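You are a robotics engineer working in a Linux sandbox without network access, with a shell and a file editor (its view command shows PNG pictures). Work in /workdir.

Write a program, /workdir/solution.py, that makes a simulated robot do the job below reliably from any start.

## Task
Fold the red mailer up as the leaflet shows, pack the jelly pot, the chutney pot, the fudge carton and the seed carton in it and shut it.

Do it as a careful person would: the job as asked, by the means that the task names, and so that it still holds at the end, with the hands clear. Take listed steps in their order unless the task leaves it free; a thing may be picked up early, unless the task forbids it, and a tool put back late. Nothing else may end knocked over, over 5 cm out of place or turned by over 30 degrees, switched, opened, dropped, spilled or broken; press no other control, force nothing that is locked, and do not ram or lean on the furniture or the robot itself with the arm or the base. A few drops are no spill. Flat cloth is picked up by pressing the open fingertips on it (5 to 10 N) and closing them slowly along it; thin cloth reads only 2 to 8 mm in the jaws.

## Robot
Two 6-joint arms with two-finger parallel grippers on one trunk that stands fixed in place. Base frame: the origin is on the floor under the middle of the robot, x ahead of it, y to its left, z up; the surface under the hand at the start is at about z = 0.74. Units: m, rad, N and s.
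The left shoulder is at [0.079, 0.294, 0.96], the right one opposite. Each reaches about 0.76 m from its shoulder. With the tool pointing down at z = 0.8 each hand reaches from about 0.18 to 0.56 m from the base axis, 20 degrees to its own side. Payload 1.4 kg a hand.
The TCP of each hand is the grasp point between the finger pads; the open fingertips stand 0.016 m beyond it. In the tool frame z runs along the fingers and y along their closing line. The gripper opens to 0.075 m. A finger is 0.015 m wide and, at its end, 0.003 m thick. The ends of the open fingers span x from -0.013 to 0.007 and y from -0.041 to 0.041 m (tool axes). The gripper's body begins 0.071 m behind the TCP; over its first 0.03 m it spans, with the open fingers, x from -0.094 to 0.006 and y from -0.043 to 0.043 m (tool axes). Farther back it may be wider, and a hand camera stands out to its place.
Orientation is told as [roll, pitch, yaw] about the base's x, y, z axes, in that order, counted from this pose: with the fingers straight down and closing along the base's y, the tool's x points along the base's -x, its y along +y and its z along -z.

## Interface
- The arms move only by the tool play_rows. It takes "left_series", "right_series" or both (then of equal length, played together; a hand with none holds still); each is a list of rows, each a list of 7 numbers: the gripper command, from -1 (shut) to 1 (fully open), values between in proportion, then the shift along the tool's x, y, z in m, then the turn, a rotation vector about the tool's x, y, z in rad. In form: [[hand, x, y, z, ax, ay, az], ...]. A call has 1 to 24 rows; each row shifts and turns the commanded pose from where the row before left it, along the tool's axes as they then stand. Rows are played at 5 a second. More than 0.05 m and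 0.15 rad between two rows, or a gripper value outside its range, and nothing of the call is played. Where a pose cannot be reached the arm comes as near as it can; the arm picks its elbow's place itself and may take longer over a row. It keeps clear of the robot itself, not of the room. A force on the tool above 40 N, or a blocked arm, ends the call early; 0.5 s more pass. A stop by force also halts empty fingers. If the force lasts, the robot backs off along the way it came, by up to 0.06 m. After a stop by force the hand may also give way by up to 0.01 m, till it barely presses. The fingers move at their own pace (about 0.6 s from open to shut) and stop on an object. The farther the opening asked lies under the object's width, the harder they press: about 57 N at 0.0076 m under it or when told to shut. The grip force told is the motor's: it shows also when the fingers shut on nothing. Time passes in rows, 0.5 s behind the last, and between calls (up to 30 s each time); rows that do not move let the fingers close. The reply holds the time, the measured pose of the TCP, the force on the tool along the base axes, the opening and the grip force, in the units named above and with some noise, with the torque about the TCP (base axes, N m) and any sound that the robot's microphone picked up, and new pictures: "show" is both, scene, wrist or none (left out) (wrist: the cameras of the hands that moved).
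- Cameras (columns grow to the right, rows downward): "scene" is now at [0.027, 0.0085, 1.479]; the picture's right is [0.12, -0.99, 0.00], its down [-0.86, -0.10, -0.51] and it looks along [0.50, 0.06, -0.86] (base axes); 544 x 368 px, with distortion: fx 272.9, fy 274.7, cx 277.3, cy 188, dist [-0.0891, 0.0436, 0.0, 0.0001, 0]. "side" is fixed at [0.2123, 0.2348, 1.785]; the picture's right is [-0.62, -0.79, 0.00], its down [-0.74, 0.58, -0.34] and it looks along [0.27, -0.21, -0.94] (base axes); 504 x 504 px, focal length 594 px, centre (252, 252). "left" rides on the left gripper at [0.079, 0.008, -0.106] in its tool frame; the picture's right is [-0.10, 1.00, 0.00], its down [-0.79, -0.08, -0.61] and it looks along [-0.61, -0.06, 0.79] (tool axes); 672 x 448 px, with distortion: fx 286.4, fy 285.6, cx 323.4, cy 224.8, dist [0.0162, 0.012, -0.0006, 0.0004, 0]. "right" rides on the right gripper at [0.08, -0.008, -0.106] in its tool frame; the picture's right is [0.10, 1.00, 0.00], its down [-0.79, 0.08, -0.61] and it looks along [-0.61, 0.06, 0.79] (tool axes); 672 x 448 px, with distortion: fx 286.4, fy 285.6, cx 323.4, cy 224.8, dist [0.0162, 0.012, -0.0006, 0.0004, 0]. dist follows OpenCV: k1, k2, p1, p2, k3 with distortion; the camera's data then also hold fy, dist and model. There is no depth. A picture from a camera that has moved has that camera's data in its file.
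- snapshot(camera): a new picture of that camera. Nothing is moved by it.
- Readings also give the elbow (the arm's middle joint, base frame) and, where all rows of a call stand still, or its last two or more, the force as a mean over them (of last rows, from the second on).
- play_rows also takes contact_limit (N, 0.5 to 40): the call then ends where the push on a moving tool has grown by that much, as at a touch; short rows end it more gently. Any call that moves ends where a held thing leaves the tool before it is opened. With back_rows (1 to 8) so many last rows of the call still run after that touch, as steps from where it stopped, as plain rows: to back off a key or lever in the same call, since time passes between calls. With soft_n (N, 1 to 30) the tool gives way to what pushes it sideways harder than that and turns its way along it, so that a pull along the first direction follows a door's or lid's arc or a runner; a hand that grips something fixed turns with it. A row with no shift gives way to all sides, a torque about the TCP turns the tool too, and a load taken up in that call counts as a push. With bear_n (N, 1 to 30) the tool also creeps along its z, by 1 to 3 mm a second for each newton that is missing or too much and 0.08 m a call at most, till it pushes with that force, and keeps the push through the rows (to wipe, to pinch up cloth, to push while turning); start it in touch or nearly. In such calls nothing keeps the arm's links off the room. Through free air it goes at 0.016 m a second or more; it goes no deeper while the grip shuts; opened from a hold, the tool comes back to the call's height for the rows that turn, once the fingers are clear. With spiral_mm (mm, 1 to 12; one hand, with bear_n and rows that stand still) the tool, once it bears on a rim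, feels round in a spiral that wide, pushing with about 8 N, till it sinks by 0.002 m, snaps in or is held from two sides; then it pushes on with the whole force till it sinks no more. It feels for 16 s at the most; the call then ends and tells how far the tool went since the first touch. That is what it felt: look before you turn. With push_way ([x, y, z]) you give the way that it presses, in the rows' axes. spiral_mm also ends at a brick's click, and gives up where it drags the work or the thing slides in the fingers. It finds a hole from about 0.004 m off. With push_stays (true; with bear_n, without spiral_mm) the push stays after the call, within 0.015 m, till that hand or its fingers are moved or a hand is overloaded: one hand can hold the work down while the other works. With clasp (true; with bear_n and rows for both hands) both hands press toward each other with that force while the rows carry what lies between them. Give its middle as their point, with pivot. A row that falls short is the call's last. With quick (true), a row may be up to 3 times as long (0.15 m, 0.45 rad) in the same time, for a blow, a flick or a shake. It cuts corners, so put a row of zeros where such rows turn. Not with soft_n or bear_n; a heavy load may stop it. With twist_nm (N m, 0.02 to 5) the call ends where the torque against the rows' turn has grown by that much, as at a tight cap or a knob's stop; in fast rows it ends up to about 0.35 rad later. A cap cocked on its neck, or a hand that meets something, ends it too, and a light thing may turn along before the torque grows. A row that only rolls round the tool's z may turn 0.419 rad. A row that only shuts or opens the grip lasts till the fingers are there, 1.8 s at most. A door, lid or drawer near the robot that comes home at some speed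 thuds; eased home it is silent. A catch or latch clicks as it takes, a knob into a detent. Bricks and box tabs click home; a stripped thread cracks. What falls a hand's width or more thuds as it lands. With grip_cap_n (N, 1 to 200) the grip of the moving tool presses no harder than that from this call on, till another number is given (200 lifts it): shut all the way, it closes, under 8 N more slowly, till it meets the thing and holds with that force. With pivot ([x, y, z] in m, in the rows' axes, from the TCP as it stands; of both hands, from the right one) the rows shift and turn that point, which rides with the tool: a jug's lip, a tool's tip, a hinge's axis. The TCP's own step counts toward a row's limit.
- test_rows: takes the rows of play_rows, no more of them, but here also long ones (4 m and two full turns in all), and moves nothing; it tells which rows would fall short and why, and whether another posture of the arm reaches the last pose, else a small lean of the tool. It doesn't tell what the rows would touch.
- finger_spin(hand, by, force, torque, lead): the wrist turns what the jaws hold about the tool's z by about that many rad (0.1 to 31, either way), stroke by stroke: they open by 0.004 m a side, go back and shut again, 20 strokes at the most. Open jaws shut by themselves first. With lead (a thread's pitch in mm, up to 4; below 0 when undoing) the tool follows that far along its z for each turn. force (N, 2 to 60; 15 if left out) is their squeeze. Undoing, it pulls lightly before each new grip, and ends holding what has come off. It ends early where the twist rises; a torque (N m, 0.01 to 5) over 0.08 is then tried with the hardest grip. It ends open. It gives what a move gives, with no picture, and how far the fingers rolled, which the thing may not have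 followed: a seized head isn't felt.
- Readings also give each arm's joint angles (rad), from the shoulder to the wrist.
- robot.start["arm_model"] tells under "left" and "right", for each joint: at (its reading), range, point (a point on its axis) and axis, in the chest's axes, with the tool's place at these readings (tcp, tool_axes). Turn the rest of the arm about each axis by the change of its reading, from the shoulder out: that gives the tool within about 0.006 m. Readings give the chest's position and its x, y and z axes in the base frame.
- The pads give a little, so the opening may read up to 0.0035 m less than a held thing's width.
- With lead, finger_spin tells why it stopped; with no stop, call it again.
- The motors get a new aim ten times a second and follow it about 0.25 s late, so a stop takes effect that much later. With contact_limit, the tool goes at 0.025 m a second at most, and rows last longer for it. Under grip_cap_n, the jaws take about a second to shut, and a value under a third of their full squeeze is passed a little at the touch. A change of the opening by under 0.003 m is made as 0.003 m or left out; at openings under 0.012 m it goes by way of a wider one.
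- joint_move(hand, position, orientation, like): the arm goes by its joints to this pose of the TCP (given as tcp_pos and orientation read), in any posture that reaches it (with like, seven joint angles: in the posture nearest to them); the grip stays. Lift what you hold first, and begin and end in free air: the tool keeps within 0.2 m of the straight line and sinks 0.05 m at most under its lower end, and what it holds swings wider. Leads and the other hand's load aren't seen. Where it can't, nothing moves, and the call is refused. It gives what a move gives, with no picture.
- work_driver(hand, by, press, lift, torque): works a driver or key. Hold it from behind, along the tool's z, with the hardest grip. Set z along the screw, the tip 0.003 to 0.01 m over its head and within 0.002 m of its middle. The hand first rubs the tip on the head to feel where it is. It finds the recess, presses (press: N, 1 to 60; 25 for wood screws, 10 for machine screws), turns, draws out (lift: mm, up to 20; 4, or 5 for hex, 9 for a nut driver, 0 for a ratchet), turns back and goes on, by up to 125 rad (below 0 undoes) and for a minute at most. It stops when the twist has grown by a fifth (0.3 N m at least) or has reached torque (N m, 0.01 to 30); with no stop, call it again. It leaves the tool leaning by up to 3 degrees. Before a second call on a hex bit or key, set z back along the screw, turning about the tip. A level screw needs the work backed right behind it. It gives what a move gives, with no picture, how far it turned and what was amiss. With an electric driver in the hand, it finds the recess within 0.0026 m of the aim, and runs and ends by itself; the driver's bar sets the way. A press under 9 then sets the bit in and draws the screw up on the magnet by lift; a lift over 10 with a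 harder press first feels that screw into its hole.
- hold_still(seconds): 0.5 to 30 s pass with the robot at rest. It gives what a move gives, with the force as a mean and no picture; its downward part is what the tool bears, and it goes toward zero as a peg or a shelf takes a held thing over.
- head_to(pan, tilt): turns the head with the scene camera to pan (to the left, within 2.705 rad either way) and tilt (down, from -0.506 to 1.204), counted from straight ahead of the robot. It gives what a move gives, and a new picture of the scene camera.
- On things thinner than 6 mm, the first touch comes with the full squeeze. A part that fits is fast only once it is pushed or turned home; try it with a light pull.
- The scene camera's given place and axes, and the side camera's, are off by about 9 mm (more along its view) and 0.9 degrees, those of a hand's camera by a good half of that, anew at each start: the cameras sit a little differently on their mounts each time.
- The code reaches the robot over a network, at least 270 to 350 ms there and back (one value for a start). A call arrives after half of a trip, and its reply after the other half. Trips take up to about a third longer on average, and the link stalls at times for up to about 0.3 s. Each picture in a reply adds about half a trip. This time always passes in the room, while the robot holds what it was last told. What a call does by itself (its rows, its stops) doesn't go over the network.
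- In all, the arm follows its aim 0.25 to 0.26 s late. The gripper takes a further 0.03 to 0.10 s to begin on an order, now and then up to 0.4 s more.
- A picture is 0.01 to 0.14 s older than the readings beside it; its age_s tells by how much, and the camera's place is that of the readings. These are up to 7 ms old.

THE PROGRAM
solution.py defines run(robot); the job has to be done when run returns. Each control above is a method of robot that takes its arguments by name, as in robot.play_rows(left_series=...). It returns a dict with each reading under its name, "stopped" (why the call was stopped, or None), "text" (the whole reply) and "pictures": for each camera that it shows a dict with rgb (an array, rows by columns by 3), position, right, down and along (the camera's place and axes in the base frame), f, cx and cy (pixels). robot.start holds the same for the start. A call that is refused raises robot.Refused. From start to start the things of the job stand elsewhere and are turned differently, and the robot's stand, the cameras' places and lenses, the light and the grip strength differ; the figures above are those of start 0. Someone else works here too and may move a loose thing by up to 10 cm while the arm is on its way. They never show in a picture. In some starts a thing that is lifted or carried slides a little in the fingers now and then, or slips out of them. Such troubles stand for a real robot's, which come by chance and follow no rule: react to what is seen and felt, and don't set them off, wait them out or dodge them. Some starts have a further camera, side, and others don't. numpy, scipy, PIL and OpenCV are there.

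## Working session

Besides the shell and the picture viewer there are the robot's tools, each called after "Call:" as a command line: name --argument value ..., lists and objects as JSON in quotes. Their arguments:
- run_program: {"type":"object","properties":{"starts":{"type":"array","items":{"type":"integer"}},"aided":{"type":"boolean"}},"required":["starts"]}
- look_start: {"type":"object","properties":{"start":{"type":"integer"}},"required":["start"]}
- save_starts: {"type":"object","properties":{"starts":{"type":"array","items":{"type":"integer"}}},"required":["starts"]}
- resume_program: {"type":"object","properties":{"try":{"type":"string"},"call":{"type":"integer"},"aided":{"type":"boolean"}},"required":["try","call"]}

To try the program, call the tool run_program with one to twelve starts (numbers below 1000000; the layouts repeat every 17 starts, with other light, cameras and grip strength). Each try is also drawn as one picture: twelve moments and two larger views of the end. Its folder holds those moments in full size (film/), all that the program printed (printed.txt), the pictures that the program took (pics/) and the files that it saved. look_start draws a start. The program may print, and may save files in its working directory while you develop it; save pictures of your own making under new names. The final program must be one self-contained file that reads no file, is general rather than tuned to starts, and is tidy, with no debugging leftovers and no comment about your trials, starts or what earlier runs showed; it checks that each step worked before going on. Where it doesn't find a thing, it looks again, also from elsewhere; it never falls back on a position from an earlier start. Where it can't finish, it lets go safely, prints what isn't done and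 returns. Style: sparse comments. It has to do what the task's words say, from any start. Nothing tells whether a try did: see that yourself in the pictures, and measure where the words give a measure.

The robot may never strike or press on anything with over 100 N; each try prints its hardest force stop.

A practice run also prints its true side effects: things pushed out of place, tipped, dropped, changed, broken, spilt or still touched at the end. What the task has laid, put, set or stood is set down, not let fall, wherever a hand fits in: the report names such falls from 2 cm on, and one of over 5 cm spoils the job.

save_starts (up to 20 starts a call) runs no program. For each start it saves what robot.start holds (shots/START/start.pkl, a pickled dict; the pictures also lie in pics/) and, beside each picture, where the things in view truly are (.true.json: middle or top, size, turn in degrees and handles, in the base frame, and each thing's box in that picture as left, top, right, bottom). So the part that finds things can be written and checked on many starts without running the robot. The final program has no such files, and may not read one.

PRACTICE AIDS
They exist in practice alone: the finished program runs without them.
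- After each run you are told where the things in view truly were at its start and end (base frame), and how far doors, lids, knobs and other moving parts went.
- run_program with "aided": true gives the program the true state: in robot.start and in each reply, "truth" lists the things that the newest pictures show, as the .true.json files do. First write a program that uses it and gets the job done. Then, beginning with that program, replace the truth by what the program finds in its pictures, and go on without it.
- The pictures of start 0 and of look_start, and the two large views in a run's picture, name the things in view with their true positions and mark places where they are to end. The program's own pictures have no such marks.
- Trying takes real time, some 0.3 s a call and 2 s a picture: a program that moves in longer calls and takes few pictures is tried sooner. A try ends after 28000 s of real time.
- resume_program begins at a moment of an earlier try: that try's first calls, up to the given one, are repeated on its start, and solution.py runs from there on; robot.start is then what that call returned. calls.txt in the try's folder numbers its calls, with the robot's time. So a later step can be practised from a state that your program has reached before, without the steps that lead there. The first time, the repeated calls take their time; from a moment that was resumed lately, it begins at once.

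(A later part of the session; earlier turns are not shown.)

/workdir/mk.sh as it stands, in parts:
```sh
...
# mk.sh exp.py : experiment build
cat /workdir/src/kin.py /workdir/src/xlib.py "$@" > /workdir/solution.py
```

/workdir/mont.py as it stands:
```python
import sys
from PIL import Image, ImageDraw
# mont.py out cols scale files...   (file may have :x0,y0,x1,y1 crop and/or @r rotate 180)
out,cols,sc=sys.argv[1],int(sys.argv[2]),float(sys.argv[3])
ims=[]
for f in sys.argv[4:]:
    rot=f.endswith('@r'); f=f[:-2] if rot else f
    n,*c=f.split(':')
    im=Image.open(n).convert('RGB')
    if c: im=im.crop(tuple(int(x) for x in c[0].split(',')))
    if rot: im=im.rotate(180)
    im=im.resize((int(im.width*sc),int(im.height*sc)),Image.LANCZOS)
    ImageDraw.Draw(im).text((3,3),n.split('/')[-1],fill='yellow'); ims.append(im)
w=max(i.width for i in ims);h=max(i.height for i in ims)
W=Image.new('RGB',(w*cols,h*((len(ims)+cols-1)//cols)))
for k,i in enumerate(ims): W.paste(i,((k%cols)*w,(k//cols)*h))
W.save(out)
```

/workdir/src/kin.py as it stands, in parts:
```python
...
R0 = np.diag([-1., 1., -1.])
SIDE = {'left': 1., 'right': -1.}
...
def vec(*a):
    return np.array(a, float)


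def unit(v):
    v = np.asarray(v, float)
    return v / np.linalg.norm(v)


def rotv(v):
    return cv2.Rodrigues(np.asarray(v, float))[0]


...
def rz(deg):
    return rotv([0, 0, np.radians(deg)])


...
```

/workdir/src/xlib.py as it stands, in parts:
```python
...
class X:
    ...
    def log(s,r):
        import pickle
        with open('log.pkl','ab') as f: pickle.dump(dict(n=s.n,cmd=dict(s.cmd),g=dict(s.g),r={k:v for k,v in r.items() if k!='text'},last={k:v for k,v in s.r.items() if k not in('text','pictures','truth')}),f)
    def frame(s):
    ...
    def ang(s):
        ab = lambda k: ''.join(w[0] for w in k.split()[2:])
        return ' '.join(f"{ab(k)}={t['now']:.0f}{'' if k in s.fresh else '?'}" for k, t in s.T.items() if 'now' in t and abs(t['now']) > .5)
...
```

Call:
run_program --starts '[1]' --aided true

```text
start 1: the program ran to its end; ended at 124 s after 45 calls; force stops 0; side effects: gift mailer is still touched; gift mailer front is still touched; gift mailer back is still touched; picture: runs/009_start1/film.png
truly, at the start (base frame, m): red mailer middle [0.372, 0.095, 0.741], turned -82.0 degrees; jelly pot middle [0.335, 0.402, 0.756], turned 21.0 degrees; red mailer inside top [0.375, 0.096, 0.743], turned -82.0 degrees; chutney pot middle [0.583, 0.347, 0.756], turned 109.0 degrees; fudge carton middle [0.352, -0.206, 0.75], turned -67.0 degrees; seed carton middle [0.467, -0.273, 0.749], turned -97.0 degrees; red mailer right front ear middle [0.304, -0.042, 0.741], turned to -0.0 degrees (shut 90.0, open 0.0); red mailer right wall top middle [0.395, -0.068, 0.741], turned to 0.0 degrees (shut 90.0, open 0.0); red mailer right inner wall middle [0.4, -0.099, 0.741], turned to 0.0 degrees (shut 90.0, open 0.0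); red mailer right outer wall middle [0.391, -0.036, 0.741], turned to -0.0 degrees (shut 90.0, open 0.0); red mailer right back ear middle [0.476, -0.017, 0.741], turned to 0.0 degrees (shut 90.0, open 0.0); red mailer front wall middle [0.285, 0.082, 0.741], turned to 0.0 degrees (shut 90.0, open 0.0); red mailer left wall top middle [0.348, 0.258, 0.741], turned to 0.0 degrees (shut 90.0, open 0.0); red mailer left outer wall middle [0.352, 0.226, 0.741], turned to -0.0 degrees (shut 90.0, open 0.0); red mailer left front ear middle [0.267, 0.207, 0.741], turned to -0.0 degrees (shut 90.0, open 0.0); red mailer left inner wall middle [0.343, 0.29, 0.741], turned to 0.0 degrees (shut 90.0, open 0.0)
truly, at the end (base frame, m): red mailer middle [0.422, 0.098, 0.741], turned -82.0 degrees; jelly pot middle [0.335, 0.402, 0.756], turned 21.0 degrees; red mailer inside top [0.426, 0.099, 0.743], turned -82.0 degrees; chutney pot middle [0.583, 0.347, 0.756], turned 109.0 degrees; fudge carton middle [0.352, -0.206, 0.75], turned -67.0 degrees; seed carton middle [0.467, -0.273, 0.749], turned -97.0 degrees; red mailer front wall middle [0.336, 0.086, 0.741], turned to -0.0 degrees (shut 90.0, open 0.0); red mailer back wall middle [0.51, 0.111, 0.741], turned to 0.0 degrees (shut 90.0, open 0.0); red mailer left back ear middle [0.49, 0.235, 0.742], turned to 0.0 degrees (shut 90.0, open 0.0); red mailer lid middle [0.595, 0.123, 0.741], turned to -0.0 degrees (shut 90.0, open 0.0); red mailer left outer wall middle [0.403, 0.229, 0.742], turned to 0.0 degrees (shut 90.0, open 0.0); red mailer left front ear middle [0.318, 0.21, 0.742], turned to 0.0 degrees (shut 90.0, open 0.0); red mailer right back ear middle [0.526, -0.014, 0.742], turned to 0.0 degrees (shut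 90.0, open 0.0); red mailer right outer wall middle [0.442, -0.033, 0.742], turned to 0.1 degrees (shut 90.0, open 0.0); red mailer left lid wing middle [0.58, 0.236, 0.742], turned to 0.0 degrees (shut 90.0, open 0.0); red mailer left wall top middle [0.399, 0.261, 0.742], turned to -0.0 degrees (shut 90.0, open 0.0)
truly, parts that move: red mailer right front ear turns from 90 (shut) to 0 (open) degrees: -0 at the start, -0 to -0 on the way, 0 at the end; red mailer right wall top turns from 90 (shut) to 0 (open) degrees: 0 at the start, 0 to 0 on the way, 0 at the end; red mailer right inner wall turns from 90 (shut) to 0 (open) degrees: 0 at the start, 0 to 0 on the way, 0 at the end; red mailer right outer wall turns from 90 (shut) to 0 (open) degrees: -0 at the start, -0 to 0.1 on the way, 0.1 at the end; red mailer right back ear turns from 90 (shut) to 0 (open) degrees: 0 at the start, 0 to 0 on the way, 0 at the end; red mailer front wall turns from 90 (shut) to 0 (open) degrees: 0 at the start, 0 to 1.3 on the way, -0 at the end; red mailer left wall top turns from 90 (shut) to 0 (open) degrees: 0 at the start, 0 to 0 on the way, -0 at the end; red mailer left outer wall turns from 90 (shut) to 0 (open) degrees: -0 at the start, -0 to 0.1 on the way, 0 at the end
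.5 -1.6  0. ] gap0.0 | M[ 8. 13.  1.] y-82.0 t0 | fw=1
#22 back r: tip[  25.6 -107.3   15. ] e[ 0.6 -1.1 -3.5] F[-2.7  1.5 -0.8] gap0.0 | M[ 8. 13.  1.] y-82.0 t0 | fw=1
#25 to110 r: tip[ 24.6 -46.3  42.7] e[-0.3 -1.2  3.6] F[ 4.  -2.8  0.6] gap0.0 | M[ 8. 13.  1.] y-82.0 t0 | fw=1
#27 back r: tip[  25.6 -106.    15.4] e[ 0.4  0.2 -3.1] F[-2.5  1.2 -0.9] gap0.0 | M[ 8. 13.  1.] y-82.0 t0 | fw=1
  >> None ['right hand out of reach, approached as far as the arm can: row 14 (row 14: the arm would meet the other arm; short by 0.004 m and 0.07 rad)']
#30 to130 r: tip[ 28.5 -47.6  39.7] e[0.1 0.2 0.1] F[ 5.5 -6.   1. ] gap0.0 | M[ 8. 13.  1.] y-82.0 t0 | fw=1
  >> None ['right hand out of reach, approached as far as the arm can: row 1 (row 1: the arm would meet the other arm; short by 0.009 m and 0.017 rad)']
#32 back r: tip[ 28.5 -47.3  39.6] e[ 0.   0.2 -0.1] F[ 5.  -5.9  0.9] gap0.0 | M[ 8. 13.  1.] y-82.0 t0 | fw=1
  !! reach right (np.float64(-0.0012559531240763921), 15) [ 0.9186  1.3561  0.4487  1.3368  1.5708 -0.7569]
  >> None ['right hand out of reach, approached as far as the arm can: row 14 (row 14: the arm would meet the other arm; short by 0.004 m and 0.087 rad)']
#35 to150 r: tip[ 28.2 -42.2  34.9] e[-0.1  0.2 -0.1] F[ 6.1 -7.6  1.2] gap0.0 | M[ 8. 13.  1.] y-82.0 t0 | 
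  !! reach right (np.float64(-0.001255953124080389), 2) [ 0.9186  1.3561  0.4487  1.3368  1.5708 -0.7569]
  >> None ['right hand out of reach, approached as far as the arm can: row 1 (row 1: the arm would meet the other arm; short by 0.008 m and 0.035 rad)']
#37 back r: tip[ 28.6 -42.1  35.1] e[-0.1  0.1  0. ] F[ 6.3 -8.   2.1] gap0.0 | M[ 8. 13.  1.] y-82.0 t0 | 
  !! reach right (np.float64(-0.09521273040775996), 17) [ 0.9121  1.4279  0.3548  1.3589  1.5708 -0.7634]
  >> None ['right hand out of reach, approached as far as the arm can: row 14 (row 14: the arm would meet the other arm; short by 0.005 m and 0.087 rad)']
#40 to170 r: tip[ 25.3 -42.1  34.7] e[0.  0.2 0. ] F[ 6.3 -8.4  1.7] gap0.0 | M[ 9. 14.  1.] y-82.0 t0 | 
  !! reach right (np.float64(-0.09521273040775996), 3) [ 0.9121  1.4279  0.3548  1.3589  1.5708 -0.7634]
  >> None ['right hand out of reach, approached as far as the arm can: row 1 (row 1: the arm would meet the other arm; short by 0.009 m and 0.017 rad)']
#42 back r: tip[ 25.3 -41.8  34.6] e[0.  0.2 0. ] F[ 5.9 -8.3  1.8] gap0.0 | M[ 9. 14.  1.] y-82.0 t0 | 
#44  r: tip[ 16.  -67.7   6.6] e[-8.8 28.8 -5.9] F[-1.3  1.5 -0.2] gap0.0 | M[ 8. 13.  1.] y-82.0 t0 |
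```

```bash
cd /workdir; head -16 runs/009_start1/printed.txt | cut -c1-200; ls runs/009_start1;  P=runs/009_start1/pics; F=($(ls $P/*_right.png)); python3 mont.py tmp/a.png 3 1.4 ${F[1]}:170,90,470,290 ${F[2]}:170,90,470,290 ${F[3]}:170,90,470,290 ${F[4]}:170,90,470,290 ${F[5]}:170,90,470,290 ${F[6]}:170,90,470,290
```

```text
#3  l: tip[ 3.9 33.   3.3] e[ 3.7  2.8 19.3] F[ 0.8 -0.2  8.5] gap75.1 | M[0. 0. 1.] y-82.0 t0 | 
#4  l: tip[-0.  90.5  2.4] e[  0.1 -18.4  18.4] F[ -5.4 -10.4   5.8] gap75.1 | M[-4. 36.  2.] y-83.0 t0 | 
#5  l: tip[-2.  88.3 71.4] e[-2.  -1.4 -8.6] F[-1.7 -1.  -2.5] gap75.1 | M[-5. 37.  2.] y-84.0 t0 | 
[0.408 0.105 0.74 ]
#7  l: tip[ 4.6 52.6 -1. ] e[ 4.1  2.6 23.7] F[-3.4 -4.2  8.5] gap0.0 | M[ 2. -0.  2.] y-84.0 t0 | 
#9  r: tip[  21.  -129.2    3. ] e[-3.7 -0.2  6.4] F[ 0.9 -0.3  2.8] gap0.0 | M[ 2. -0.  2.] y-84.0 t0 | 
#10  r: tip[  22.3 -117.4    3. ] e[ -2.6 -17.8   4.6] F[ 3.3 -6.3  2.5] gap0.0 | M[3. 2. 2.] y-84.0 t0 | 
#11  r: tip[  23.6 -113.5    2.9] e[ -1.5 -28.2   4.6] F[ 4.  -8.5  4.7] gap0.0 | M[4. 5. 2.] y-84.0 t0 | 
#12  r: tip[  28.9 -105.7    6.2] e[  3.7 -20.6 -15.1] F[ 2.7 -4.2 -1.6] gap0.0 | M[ 7. 12.  2.] y-82.0 t0 | fw=1
#13  r: tip[ 26.5 -85.9  26.3] e[ 1.5 -1.  -5.7] F[-3.8  1.  -2. ] gap0.0 | M[ 7. 13.  1.] y-82.0 t0 | fw=1
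#15 to60 r: tip[ 27.  -83.6  27.5] e[ 1.9 -4.4 -8.5] F[-0.3 -0.3 -1.9] gap0.0 | M[ 8. 13.  1.] y-82.0 t0 | fw=1
#17 back r: tip[  27.1 -106.7   14.1] e[ 2.  -0.5 -4.4] F[-2.5  1.5 -1.1] gap0.0 | M[ 8. 13.  1.] y-82.0 t0 | fw=1
#20 to90 r: tip[ 25.2 -60.1  41.4] e[ 0.2 -1.2 -0.2] F[ 2.5 -1.6  0. ] gap0.0 | M[ 8. 13.  1.] y-82.0 t0 | fw=1
#22 back r: tip[  25.6 -107.3   15. ] e[ 0.6 -1.1 -3.5] F[-2.7  1.5 -0.8] gap0.0 | M[ 8. 13.  1.] y-82.0 t0 | fw=1
#25 to110 r: tip[ 24.6 -46.3  42.7] e[-0.3 -1.2  3.6] F[ 4.  -2.8  0.6] gap0.0 | M[ 8. 13.  1.] y-82.0 t0 | fw=1
#27 back r: tip[  25.6 -106.    15.4] e[ 0.4  0.2 -3.1] F[-2.5  1.2 -0.9] gap0.0 | M[ 8. 13.  1.] y-82.0 t0 | fw=1
calls.txt
film
film.png
log.pkl
pics
printed.txt
solution.py
```

View /workdir/tmp/a.png

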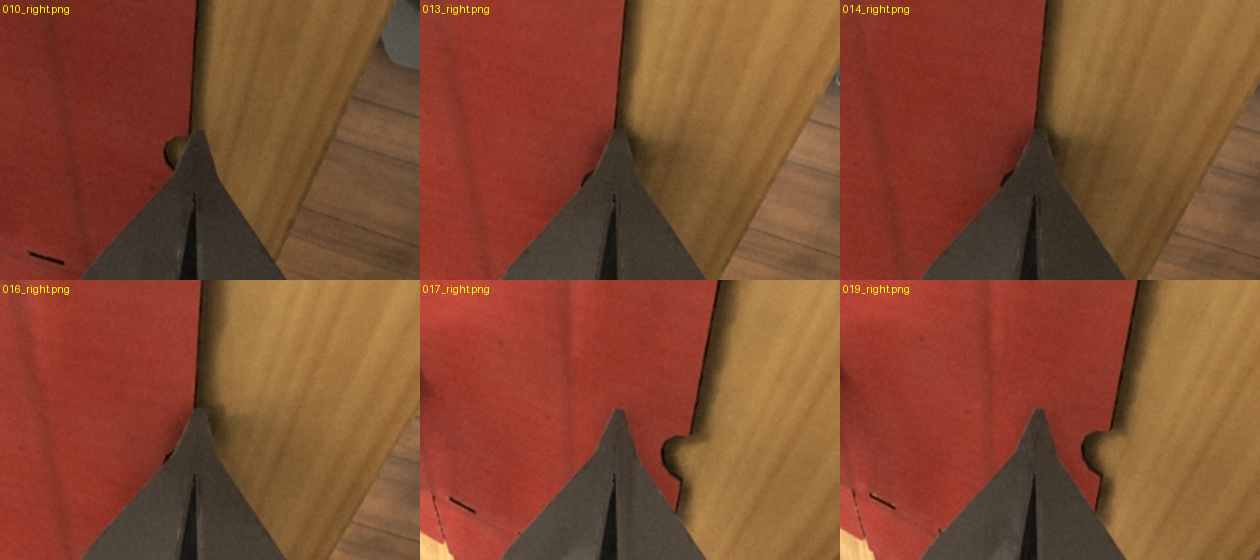

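```bash
cd /workdir; cat > rect.py <<'E'
import sys; sys.path.insert(0,'/workdir/src')
from kin import *
import pickle,json,glob
from scipy.optimize import minimize
def proj(c,P,dR=np.eye(3),dp=0):
    R=dR@np.c_[c['right'],c['down'],c['along']]
    Q=(P-(c['position']+dp))@R; z=np.maximum(Q[:,2],1e-3); x,y=Q[:,0]/z,Q[:,1]/z
    k=c.get('dist',np.zeros(5)); r2=np.minimum(x*x+y*y,4); s=1+k[0]*r2+k[1]*r2*r2
    return np.c_[c['f']*(x*s+2*k[2]*x*y+k[3]*(r2+2*x*x))+c['cx'],c.get('fy',c['f'])*(y*s+k[2]*(r2+2*y*y)+2*k[3]*x*y)+c['cy']]
res=.0005
U,V=np.meshgrid(np.arange(-.25,.25,res),np.arange(.31,-.14,-res))
outs=[]
for s in range(17):
    d=pickle.load(open(f'shots/{s}/start.pkl','rb'))
    m=[t for t in json.load(open(f'shots/{s}/pics/000_side.true.json'))['things'] if t['name']=='red mailer'][0]
    P=np.c_[U.ravel(),V.ravel(),0*U.ravel()]@rz(m['yaw']).T+vec(*m['centre'][:2],.743)
    c=d['pictures']['side']; uv=(proj(c,P)-.5).astype(np.float32)
    im=cv2.remap(c['rgb'],uv[:,0].reshape(U.shape),uv[:,1].reshape(U.shape),cv2.INTER_CUBIC)
    outs.append(im)
def red(im):
    f=im.astype(np.float32)+5; return np.clip((np.log(f[...,0]/f[...,1])-.4)/.6,0,1)
def valid(im):
    f=im.astype(np.float32)+5; return cv2.erode((cv2.GaussianBlur(np.log(f[...,0]/f[...,2]),(0,0),2)>.55).astype(np.uint8),np.ones((15,15)))
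ref=np.median([red(i) for i in outs],0); ref=np.maximum(ref,ref[:,::-1]).astype(np.float32)
for it in range(3):
    acc=np.zeros(U.shape+(3,));ws=np.zeros(U.shape)
    for im in outs:
        H=np.eye(3,dtype=np.float32)[:2]
        try: _,H=cv2.findTransformECC(cv2.GaussianBlur(ref,(0,0),6/(it+1)),cv2.GaussianBlur(red(im),(0,0),6/(it+1)),H,cv2.MOTION_AFFINE,(3,60,1e-5),valid(im),1)
        except Exception as e: continue
        w=cv2.warpAffine(im,H,U.shape[::-1],flags=cv2.INTER_CUBIC|cv2.WARP_INVERSE_MAP); v=valid(w)
        acc+=w*v[...,None]; ws+=v
    acc=acc+acc[:,::-1]; ws=ws+ws[:,::-1]
    avg=(acc/np.maximum(ws,1)[...,None]).astype(np.uint8); ref=red(avg)
big=cv2.resize(avg[:,480:],None,fx=1.5,fy=1.5,interpolation=cv2.INTER_CUBIC)
def px(u,v): return (int(round(((u+.25)/res-480+.5)*1.5)),int(round(((.31-v)/res+.5)*1.5)))
for u in np.arange(0,.25,.02): cv2.line(big,px(u,.31),px(u,-.14),(255,255,255) if round(u*100)%10==0 else (90,90,90),1); cv2.putText(big,f'{u*1e3:.0f}',px(u,.302),0,.4,(255,255,0))
for v in np.arange(-.14,.31,.02): cv2.line(big,px(0,v),px(.25,v),(255,255,255) if round(v*100)%10==0 else (90,90,90),1); cv2.putText(big,f'{v*1e3:.0f}',px(.235,v),0,.4,(255,255,0))
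cv2.imwrite('tmp/a.png',big[...,::-1]); cv2.imwrite('tmp/avg.png',avg[...,::-1])
E
python3 rect.py
```

```text
(no output)
```

View /workdir/tmp/a.png

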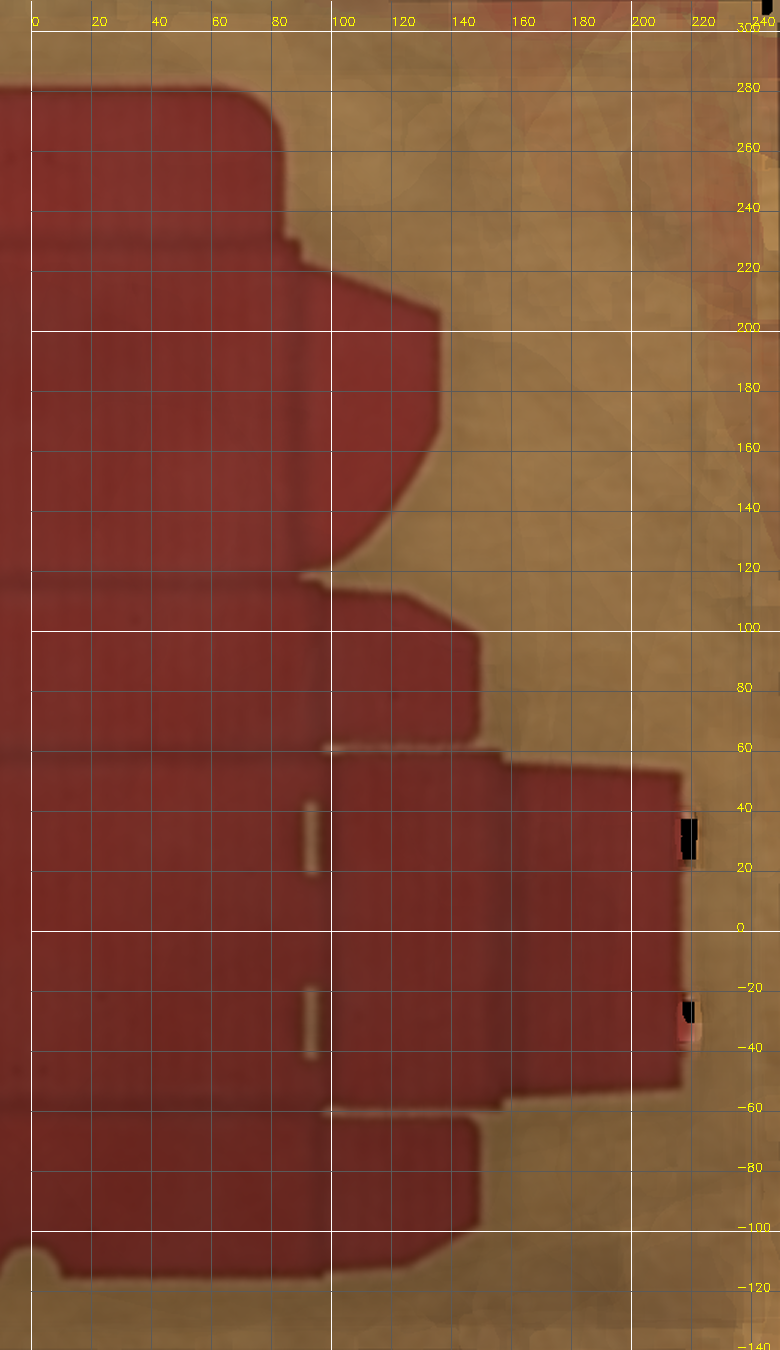

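```bash
cd /workdir; cat > src/model.py <<'E'


# The mailer. Its frame: u to the right, v toward the lid, w up from the table.
CARD = .003


def _mirror(half):
    return half + [(-u, v) for u, v in reversed(half)]


def _panels():
    notch = [(10.5 * np.sin(a), -116.5 + 10.5 * np.cos(a)) for a in np.radians([15, 45, 70, 90])]
    corner = [(62 + 25 * np.cos(a), 259.5 + 25 * np.sin(a)) for a in np.radians([0, 22, 45, 68, 90])]
    ear = [(100, 62.5), (149, 62.5), (154, 66), (154, 99.5), (128.5, 113.5), (100, 115.5)]
    out = {'base': (None, (0, 0), (1, 0), _mirror([(103, -59), (103, 59)])),
           'front': ('base', (0, -59), (-1, 0), _mirror(notch + [(100, -116.5), (100, -59)])),
           'back': ('base', (0, 59), (1, 0), _mirror([(100, 59), (100, 117.2)])),
           'lid': ('back', (0, 117.2), (1, 0), _mirror([(92, 117.2), (92, 232)])),
           'tuck': ('lid', (0, 232), (1, 0), _mirror([(87, 232)] + corner))}
    for s, n in ((1, 'R'), (-1, 'L')):
        for name, parent, at, poly in (
                ('fear', 'front', 100, [(u, -v) for u, v in ear]),
                ('bear', 'back', 100, ear),
                ('outer', 'base', 103, [(103, -60.5), (161.2, -60.5), (161.2, 60.5), (103, 60.5)]),
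                ('top', 'outer' + n, 161.2, [(161.2, -56.5), (168, -56.5), (168, 56.5), (161.2, 56.5)]),
                ('inner', 'top' + n, 168, [(168, -56), (222.5, -53.5), (222.5, 53.5), (168, 56)]),
                ('wing', 'lid', 92, [(92, 119.5), (102, 123), (112, 131), (122, 142), (133, 157), (140, 170),
                                     (140, 208), (92, 225)])):
            out[name + n] = (parent, (s * at, 0), (0, -s), [(s * u, v) for u, v in poly])
    table = {}
    for name, (parent, at, axis, poly) in out.items():
        poly = np.array(poly, float) / 1000
        if cv2.contourArea(poly.astype(np.float32), True) < 0:
            poly = poly[::-1]
        table[name] = (parent, vec(at[0] / 1000, at[1] / 1000, CARD / 2), vec(*axis, 0), poly)
    return table


PANELS = _panels()
NAMES = list(PANELS)
HINGES = NAMES[1:]
SLOTS = [np.array([(s * .093, t * .019), (s * .098, t * .019), (s * .098, t * .043), (s * .093, t * .043)])
         for s in (1, -1) for t in (1, -1)]


def frames(ang):
    """Each panel's turn and shift from the flat blank, for hinge angles in degrees."""
    out = {'base': (np.eye(3), np.zeros(3))}
    for name in HINGES:
        parent, at, axis, _ = PANELS[name]
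        R, t = out[parent]
        J = rotv(axis * np.radians(ang.get(name, 0.)))
        out[name] = (R @ J, t + R @ (at - J @ at))
    return out


def inside(poly, pts):
    a, b = poly, np.roll(poly, -1, 0)
    x, y = pts[:, :1], pts[:, 1:2]
    cross = ((a[:, 1] > y) != (b[:, 1] > y)) & (
        x < a[:, 0] + (y - a[:, 1]) * (b[:, 0] - a[:, 0]) / (b[:, 1] - a[:, 1] + 1e-12))
    return cross.sum(1) % 2 == 1


def _cut_edges(step=.004):
    """Points on the blank's cut edges: panel, place, outward normal."""
    rows = []
    loops = [(k, PANELS[n][3], 1) for k, n in enumerate(NAMES)]
    loops += [(0, p if cv2.contourArea(p.astype(np.float32), True) > 0 else p[::-1], -1) for p in SLOTS]
    for k, poly, sign in loops:
        for a, b in zip(poly, np.roll(poly, -1, 0)):
            size = np.linalg.norm(b - a)
            n = max(1, int(size / step))
            out = sign * vec(b[1] - a[1], a[0] - b[0]) / size
            for p in a + np.outer((np.arange(n) + .5) / n, b - a):
                beyond = (p + .0007 * out)[None]
                if sign < 0 or not any(inside(PANELS[m][3], beyond)[0] for m in NAMES):
                    if not (abs(p[0]) > .22 and .017 < abs(p[1]) < .045):
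                        rows.append((k, *p, *out))
    rows = np.array(rows)
    return rows[:, 0].astype(int), rows[:, 1:3], rows[:, 3:]


EDGE_PANEL, EDGE_AT, EDGE_OUT = _cut_edges()


def hidden(F, eye, pts, own):
    """Which points (mailer frame) another panel hides from the eye."""
    hid = np.zeros(len(pts), bool)
    for k, name in enumerate(NAMES):
        R, t = F[name]
        e, P = R.T @ (eye - t), (pts - t) @ R
        for w in (.0002, CARD - .0002):
            f = (w - e[2]) / (P[:, 2] - e[2] + 1e-12)
            sel = np.flatnonzero((f > 0) & (f < .999) & (own != k) & ~hid)
            if len(sel):
                hid[sel] = inside(PANELS[name][3], e[:2] + f[sel, None] * (P[sel, :2] - e[:2]))
    return hid


class View:
    """A picture with its camera; R and p may be corrected afterwards."""

    def __init__(self, pic):
        self.rgb = np.asarray(pic['rgb'])
        U, _, Vt = np.linalg.svd(np.c_[pic['right'], pic['down'], pic['along']])
        self.R, self.p = U @ Vt, np.array(pic['position'], float)
        self.f = vec(pic['f'], pic.get('fy', pic['f']))
        self.c = vec(pic['cx'], pic['cy']) - .5
        self.k = np.array(pic.get('dist', np.zeros(5)), float)
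        self.h, self.w = self.rgb.shape[:2]
        self.img = cv2.GaussianBlur(self.rgb.astype(np.float32), (0, 0), .6)

    def pixels(self, Q):
        xy = Q[:, :2] / np.maximum(Q[:, 2:], 1e-3)
        r2 = np.minimum((xy ** 2).sum(1, keepdims=True), 3.)
        k1, k2, p1, p2, k3 = self.k
        tang = 2 * xy * (xy @ vec(p2, p1))[:, None] + r2 * vec(p2, p1)
        return (xy * (1 + r2 * (k1 + r2 * (k2 + r2 * k3))) + tang) * self.f + self.c

    def project(self, P):
        return self.pixels((np.atleast_2d(P) - self.p) @ self.R)

    def rays(self, px):
        K = np.array([[self.f[0], 0, self.c[0]], [0, self.f[1], self.c[1]], [0, 0, 1]])
        xy = cv2.undistortPointsIter(np.asarray(px, float).reshape(-1, 1, 2), K, self.k, None, None,
                                     (3, 30, 1e-9)).reshape(-1, 2)
        return np.c_[xy, np.ones(len(xy))]

    def on_level(self, px, z):
        d = self.rays(px) @ self.R.T
        return self.p + d * ((z - self.p[2]) / d[:, 2:])

    def sees(self, px, rim=3):
        return (px[..., 0] > rim) & (px[..., 0] < self.w - 1 - rim) & (px[..., 1] > rim) & (px[..., 1] < self.h - 1 - rim)

    def sample(self, px, img=None):
        px = px.astype(np.float32)
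        return cv2.remap(self.img if img is None else img, px[..., 0], px[..., 1], cv2.INTER_LINEAR,
                         borderMode=cv2.BORDER_REPLICATE)


def redness(c):
    return np.log((c[..., 0] + 6) / (c[..., 1] + 6))
E
cat > tips.py <<'E'
exec(open('src/kin.py').read()+open('src/model.py').read())
import pickle
from PIL import Image
W=Image.new('RGB',(1280,640))
for s in range(16):
    d=pickle.load(open(f'shots/{s}/start.pkl','rb'))
    v=View(d['pictures']['right']); R=Rot.from_euler('xyz',d['right_orientation']).as_matrix()@R0; p=np.array(d['right_tcp_pos'])
    px=v.project(np.array([p+R@vec(.005,y,.016) for y in(-.0375,.0375)]))
    for k in range(2):
        x,y=px[k].round().astype(int); im=cv2.resize(v.rgb[y-20:y+20,x-20:x+20],None,fx=4,fy=4,interpolation=cv2.INTER_CUBIC); cv2.circle(im,(82,82),2,(0,255,0),-1)
        W.paste(Image.fromarray(im),((s%4)*320+k*160,(s//4)*160))
W.save('tmp/a.png')
for s in range(17):
    d=pickle.load(open(f'shots/{s}/start.pkl','rb')); o=''
    for c in('scene','left','right','side'):
        v=View(d['pictures'][c]); r=redness(v.img); h,_=np.histogram(r,np.arange(-.2,1.6,.05)); h=np.convolve(h,[1,2,1],'same')
        pk=[round(-.175+.05*i,2) for i in range(1,len(h)-1) if h[i]>h[i-1] and h[i]>=h[i+1] and h[i]>2500]; o+=f'{c} {pk} '
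    print(s,o)
E
python3 tips.py
```

```text
0 scene [-0.02, 0.23, 0.82] left [0.08, 0.28, 0.88] right [0.03, 0.23, 0.88] side [0.08, 0.28, 0.93] 
1 scene [0.08, 0.33, 0.93] left [0.08, 0.28, 0.93] right [0.08, 0.28, 0.93] side [0.08, 0.33, 0.93] 
2 scene [0.03, 0.28, 0.88] left [0.13, 0.33, 0.93] right [0.08, 0.33, 0.93] side [0.08, 0.28, 0.93] 
3 scene [0.03, 0.28, 0.88] left [0.03, 0.23, 0.88] right [0.03, 0.28, 0.88] side [0.03, 0.28, 0.88] 
4 scene [0.03, 0.28, 0.88] left [-0.02, 0.23, 0.82] right [0.03, 0.23, 0.82] side [0.03, 0.23, 0.82] 
5 scene [-0.02, 0.23, 0.82] left [-0.02, 0.23, 0.82] right [-0.02, 0.23, 0.78] side [-0.02, 0.23, 0.82] 
6 scene [0.03, 0.28, 0.88] left [0.08, 0.28, 0.93] right [0.08, 0.28, 0.93] side [0.08, 0.33, 0.93] 
7 scene [0.08, 0.33, 0.93] left [0.08, 0.28, 0.88] right [0.03, 0.28, 0.88] side [0.03, 0.28, 0.88] 
8 scene [0.08, 0.28, 0.88] left [0.08, 0.28, 0.88] right [0.03, 0.23, 0.88] side [0.08, 0.28, 0.93] 
9 scene [0.08, 0.28, 0.93] left [0.13, 0.33, 0.98] right [0.13, 0.33, 0.93] side [0.08, 0.33, 0.93] 
10 scene [0.03, 0.28, 0.88] left [0.03, 0.28, 0.88] right [0.08, 0.28, 0.93] side [0.03, 0.23, 0.88] 
11 scene [0.03, 0.28, 0.88] left [0.03, 0.23, 0.88] right [0.08, 0.28, 0.93] side [0.03, 0.23, 0.88] 
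12 scene [0.03, 0.23, 0.82] left [0.03, 0.28, 0.88] right [0.03, 0.28, 0.88] side [-0.02, 0.23, 0.82] 
13 scene [-0.02, 0.23, 0.82] left [0.03, 0.28, 0.88] right [0.03, 0.23, 0.82] side [0.03, 0.23, 0.88] 
14 scene [0.03, 0.23, 0.82] left [-0.02, 0.23, 0.82] right [-0.02, 0.23, 0.82] side [0.03, 0.23, 0.88] 
15 scene [0.03, 0.28, 0.88] left [0.03, 0.28, 0.88] right [-0.02, 0.23, 0.82] side [-0.02, 0.23, 0.82] 
16 scene [0.03, 0.28, 0.88] left [0.03, 0.23, 0.88] right [0.03, 0.23, 0.88] side [-0.02, 0.18, 0.82] 
```

View /workdir/tmp/a.png

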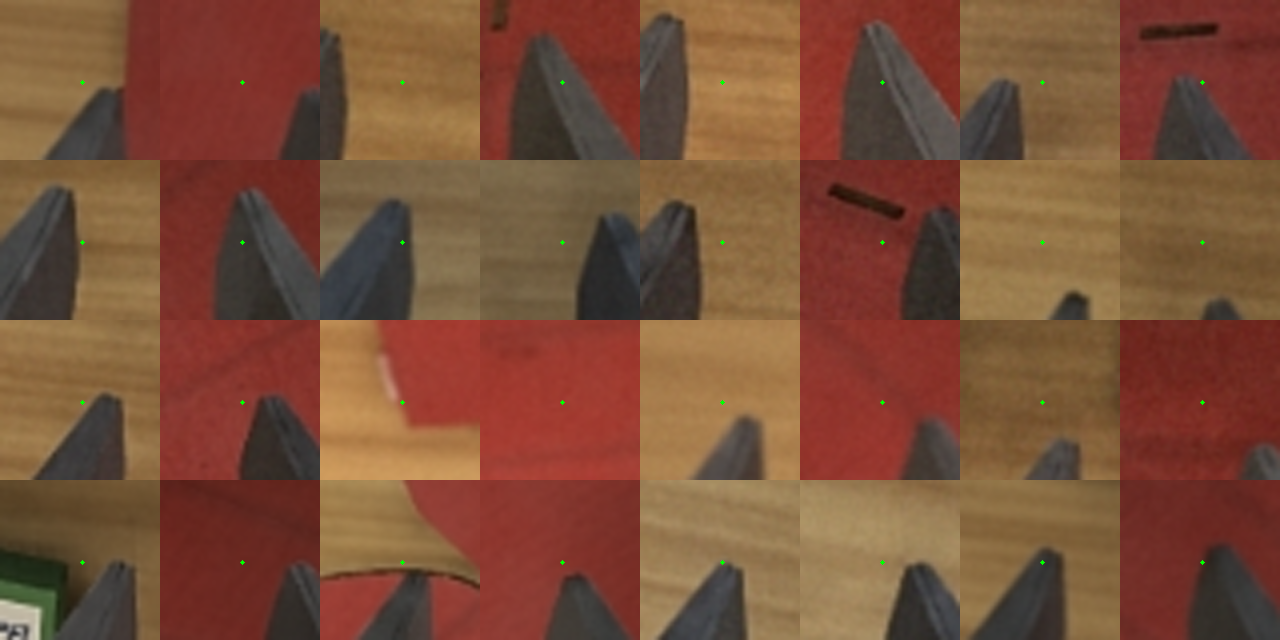

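```bash
cd /workdir; cat > src/track.py <<'E'


def finger_apex(view, guess):
    """The top of a grey finger's outline near a pixel, or None."""
    x0, y0 = int(guess[0]) - 45, int(guess[1]) - 45
    c = view.img[y0:y0 + 105, x0:x0 + 90]
    tint = np.log((c[..., 0] + 6) / (c[..., 2] + 6))
    grey = cv2.morphologyEx((tint < .36).astype(np.uint8), cv2.MORPH_OPEN, np.ones((2, 2)))
    _, lab = cv2.connectedComponents(grey)
    ids, count = np.unique(lab[-1][lab[-1] > 0], return_counts=True)
    if not len(ids):
        return None
    body = lab == ids[count.argmax()]
    top = np.flatnonzero(body.any(1))[0]
    if top < 8 or top > 85 or not 2 < body[top + 6].sum() < 16 or not 9 < body[top + 18].sum() < 32:
        return None
    mid = int(np.flatnonzero(body[top + 2]).mean())
    if not 12 <= mid <= 77:
        return None
    warm = (c[..., 0] - c[..., 2])[top - 7:top + 9, mid - 12:mid + 13]
    around = warm[~(cv2.dilate(body.astype(np.uint8), np.ones((5, 5)))[top - 7:top + 9, mid - 12:mid + 13] > 0)]
    back, core = np.median(around), np.percentile(warm[11:], 8)
    if back - core < 20 or np.percentile(around, 5) < core + .55 * (back - core):
        return None
    fine = cv2.resize(warm, None, fx=8, fy=8, interpolation=cv2.INTER_CUBIC) < (back + core) / 2
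    rows = np.flatnonzero(fine.sum(1) >= 16)
    if not len(rows):
        return None
    xs = np.nonzero(fine[rows[0]:rows[0] + 24])[1]
    return vec(x0 + mid - 12 + (xs.mean() + .5) / 8 - .5, y0 + top - 7 + rows[0] / 8 - .5)


def camera_shift(view, p, R, gap):
    """How far the hand camera truly sits from its told place (tool axes), from the two open fingertips."""
    tips = np.array([p + R @ (APEX + vec(0, s * (gap / 2 + APEX_SIDE), 0)) for s in (-1, 1)])
    px = [finger_apex(view, g) for g in view.project(tips)]
    if px[0] is None or px[1] is None:
        return None
    A, b = np.zeros((3, 3)), np.zeros(3)
    for d, t in zip(view.rays(px) @ view.R.T, tips):
        N = np.eye(3) - np.outer(unit(d), unit(d))
        A, b = A + N, b + N @ t
    shift = R.T @ (np.linalg.solve(A, b) - view.p)
    return shift if np.linalg.norm(shift) < .025 else None


APEX, APEX_SIDE = vec(.004, 0, .016), .001
E
cat > tips.py <<'E'
exec(open('src/kin.py').read()+open('src/model.py').read()+open('src/track.py').read())
import pickle
np.set_printoptions(precision=2,suppress=True)
def pose(d,h): return np.array(d[h+'_tcp_pos']),Rot.from_euler('xyz',d[h+'_orientation']).as_matrix()@R0
al=[]
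for s in range(17):
    d=pickle.load(open(f'shots/{s}/start.pkl','rb'))
    for h in SIDE:
        sh=camera_shift(View(d['pictures'][h]),*pose(d,h),d[h+'_finger_gap'])
        if sh is not None: al.append(sh)
        else: print(s,h,None)
print(len(al),np.mean(al,0)*1e3,np.std(al,0)*1e3)
def load(f):
    out=[]
    with open(f,'rb') as f:
        while True:
            try: out.append(pickle.load(f))
            except EOFError: return out
for e in load('runs/009_start1/log.pkl'):
    r=e['r']
    for h in SIDE:
        if h in r['pictures'] and r[h+'_finger_gap']>.07:
            sh=camera_shift(View(r['pictures'][h]),*pose(r,h),r[h+'_finger_gap']); print(e['n'],h,None if sh is None else sh*1e3)
d=pickle.load(open(f'shots/1/start.pkl','rb'))
for h in SIDE: print(camera_shift(View(d['pictures'][h]),*pose(d,h),d[h+'_finger_gap'])*1e3)
E
python3 tips.py
```

```text
9 right None
12 right None
32 [-2.   -0.68  2.72] [5.86 3.53 5.61]
2 left None
4 left None
5 left None
[-8.06 -4.11  9.94]
[-9.67  6.59  4.29]
```

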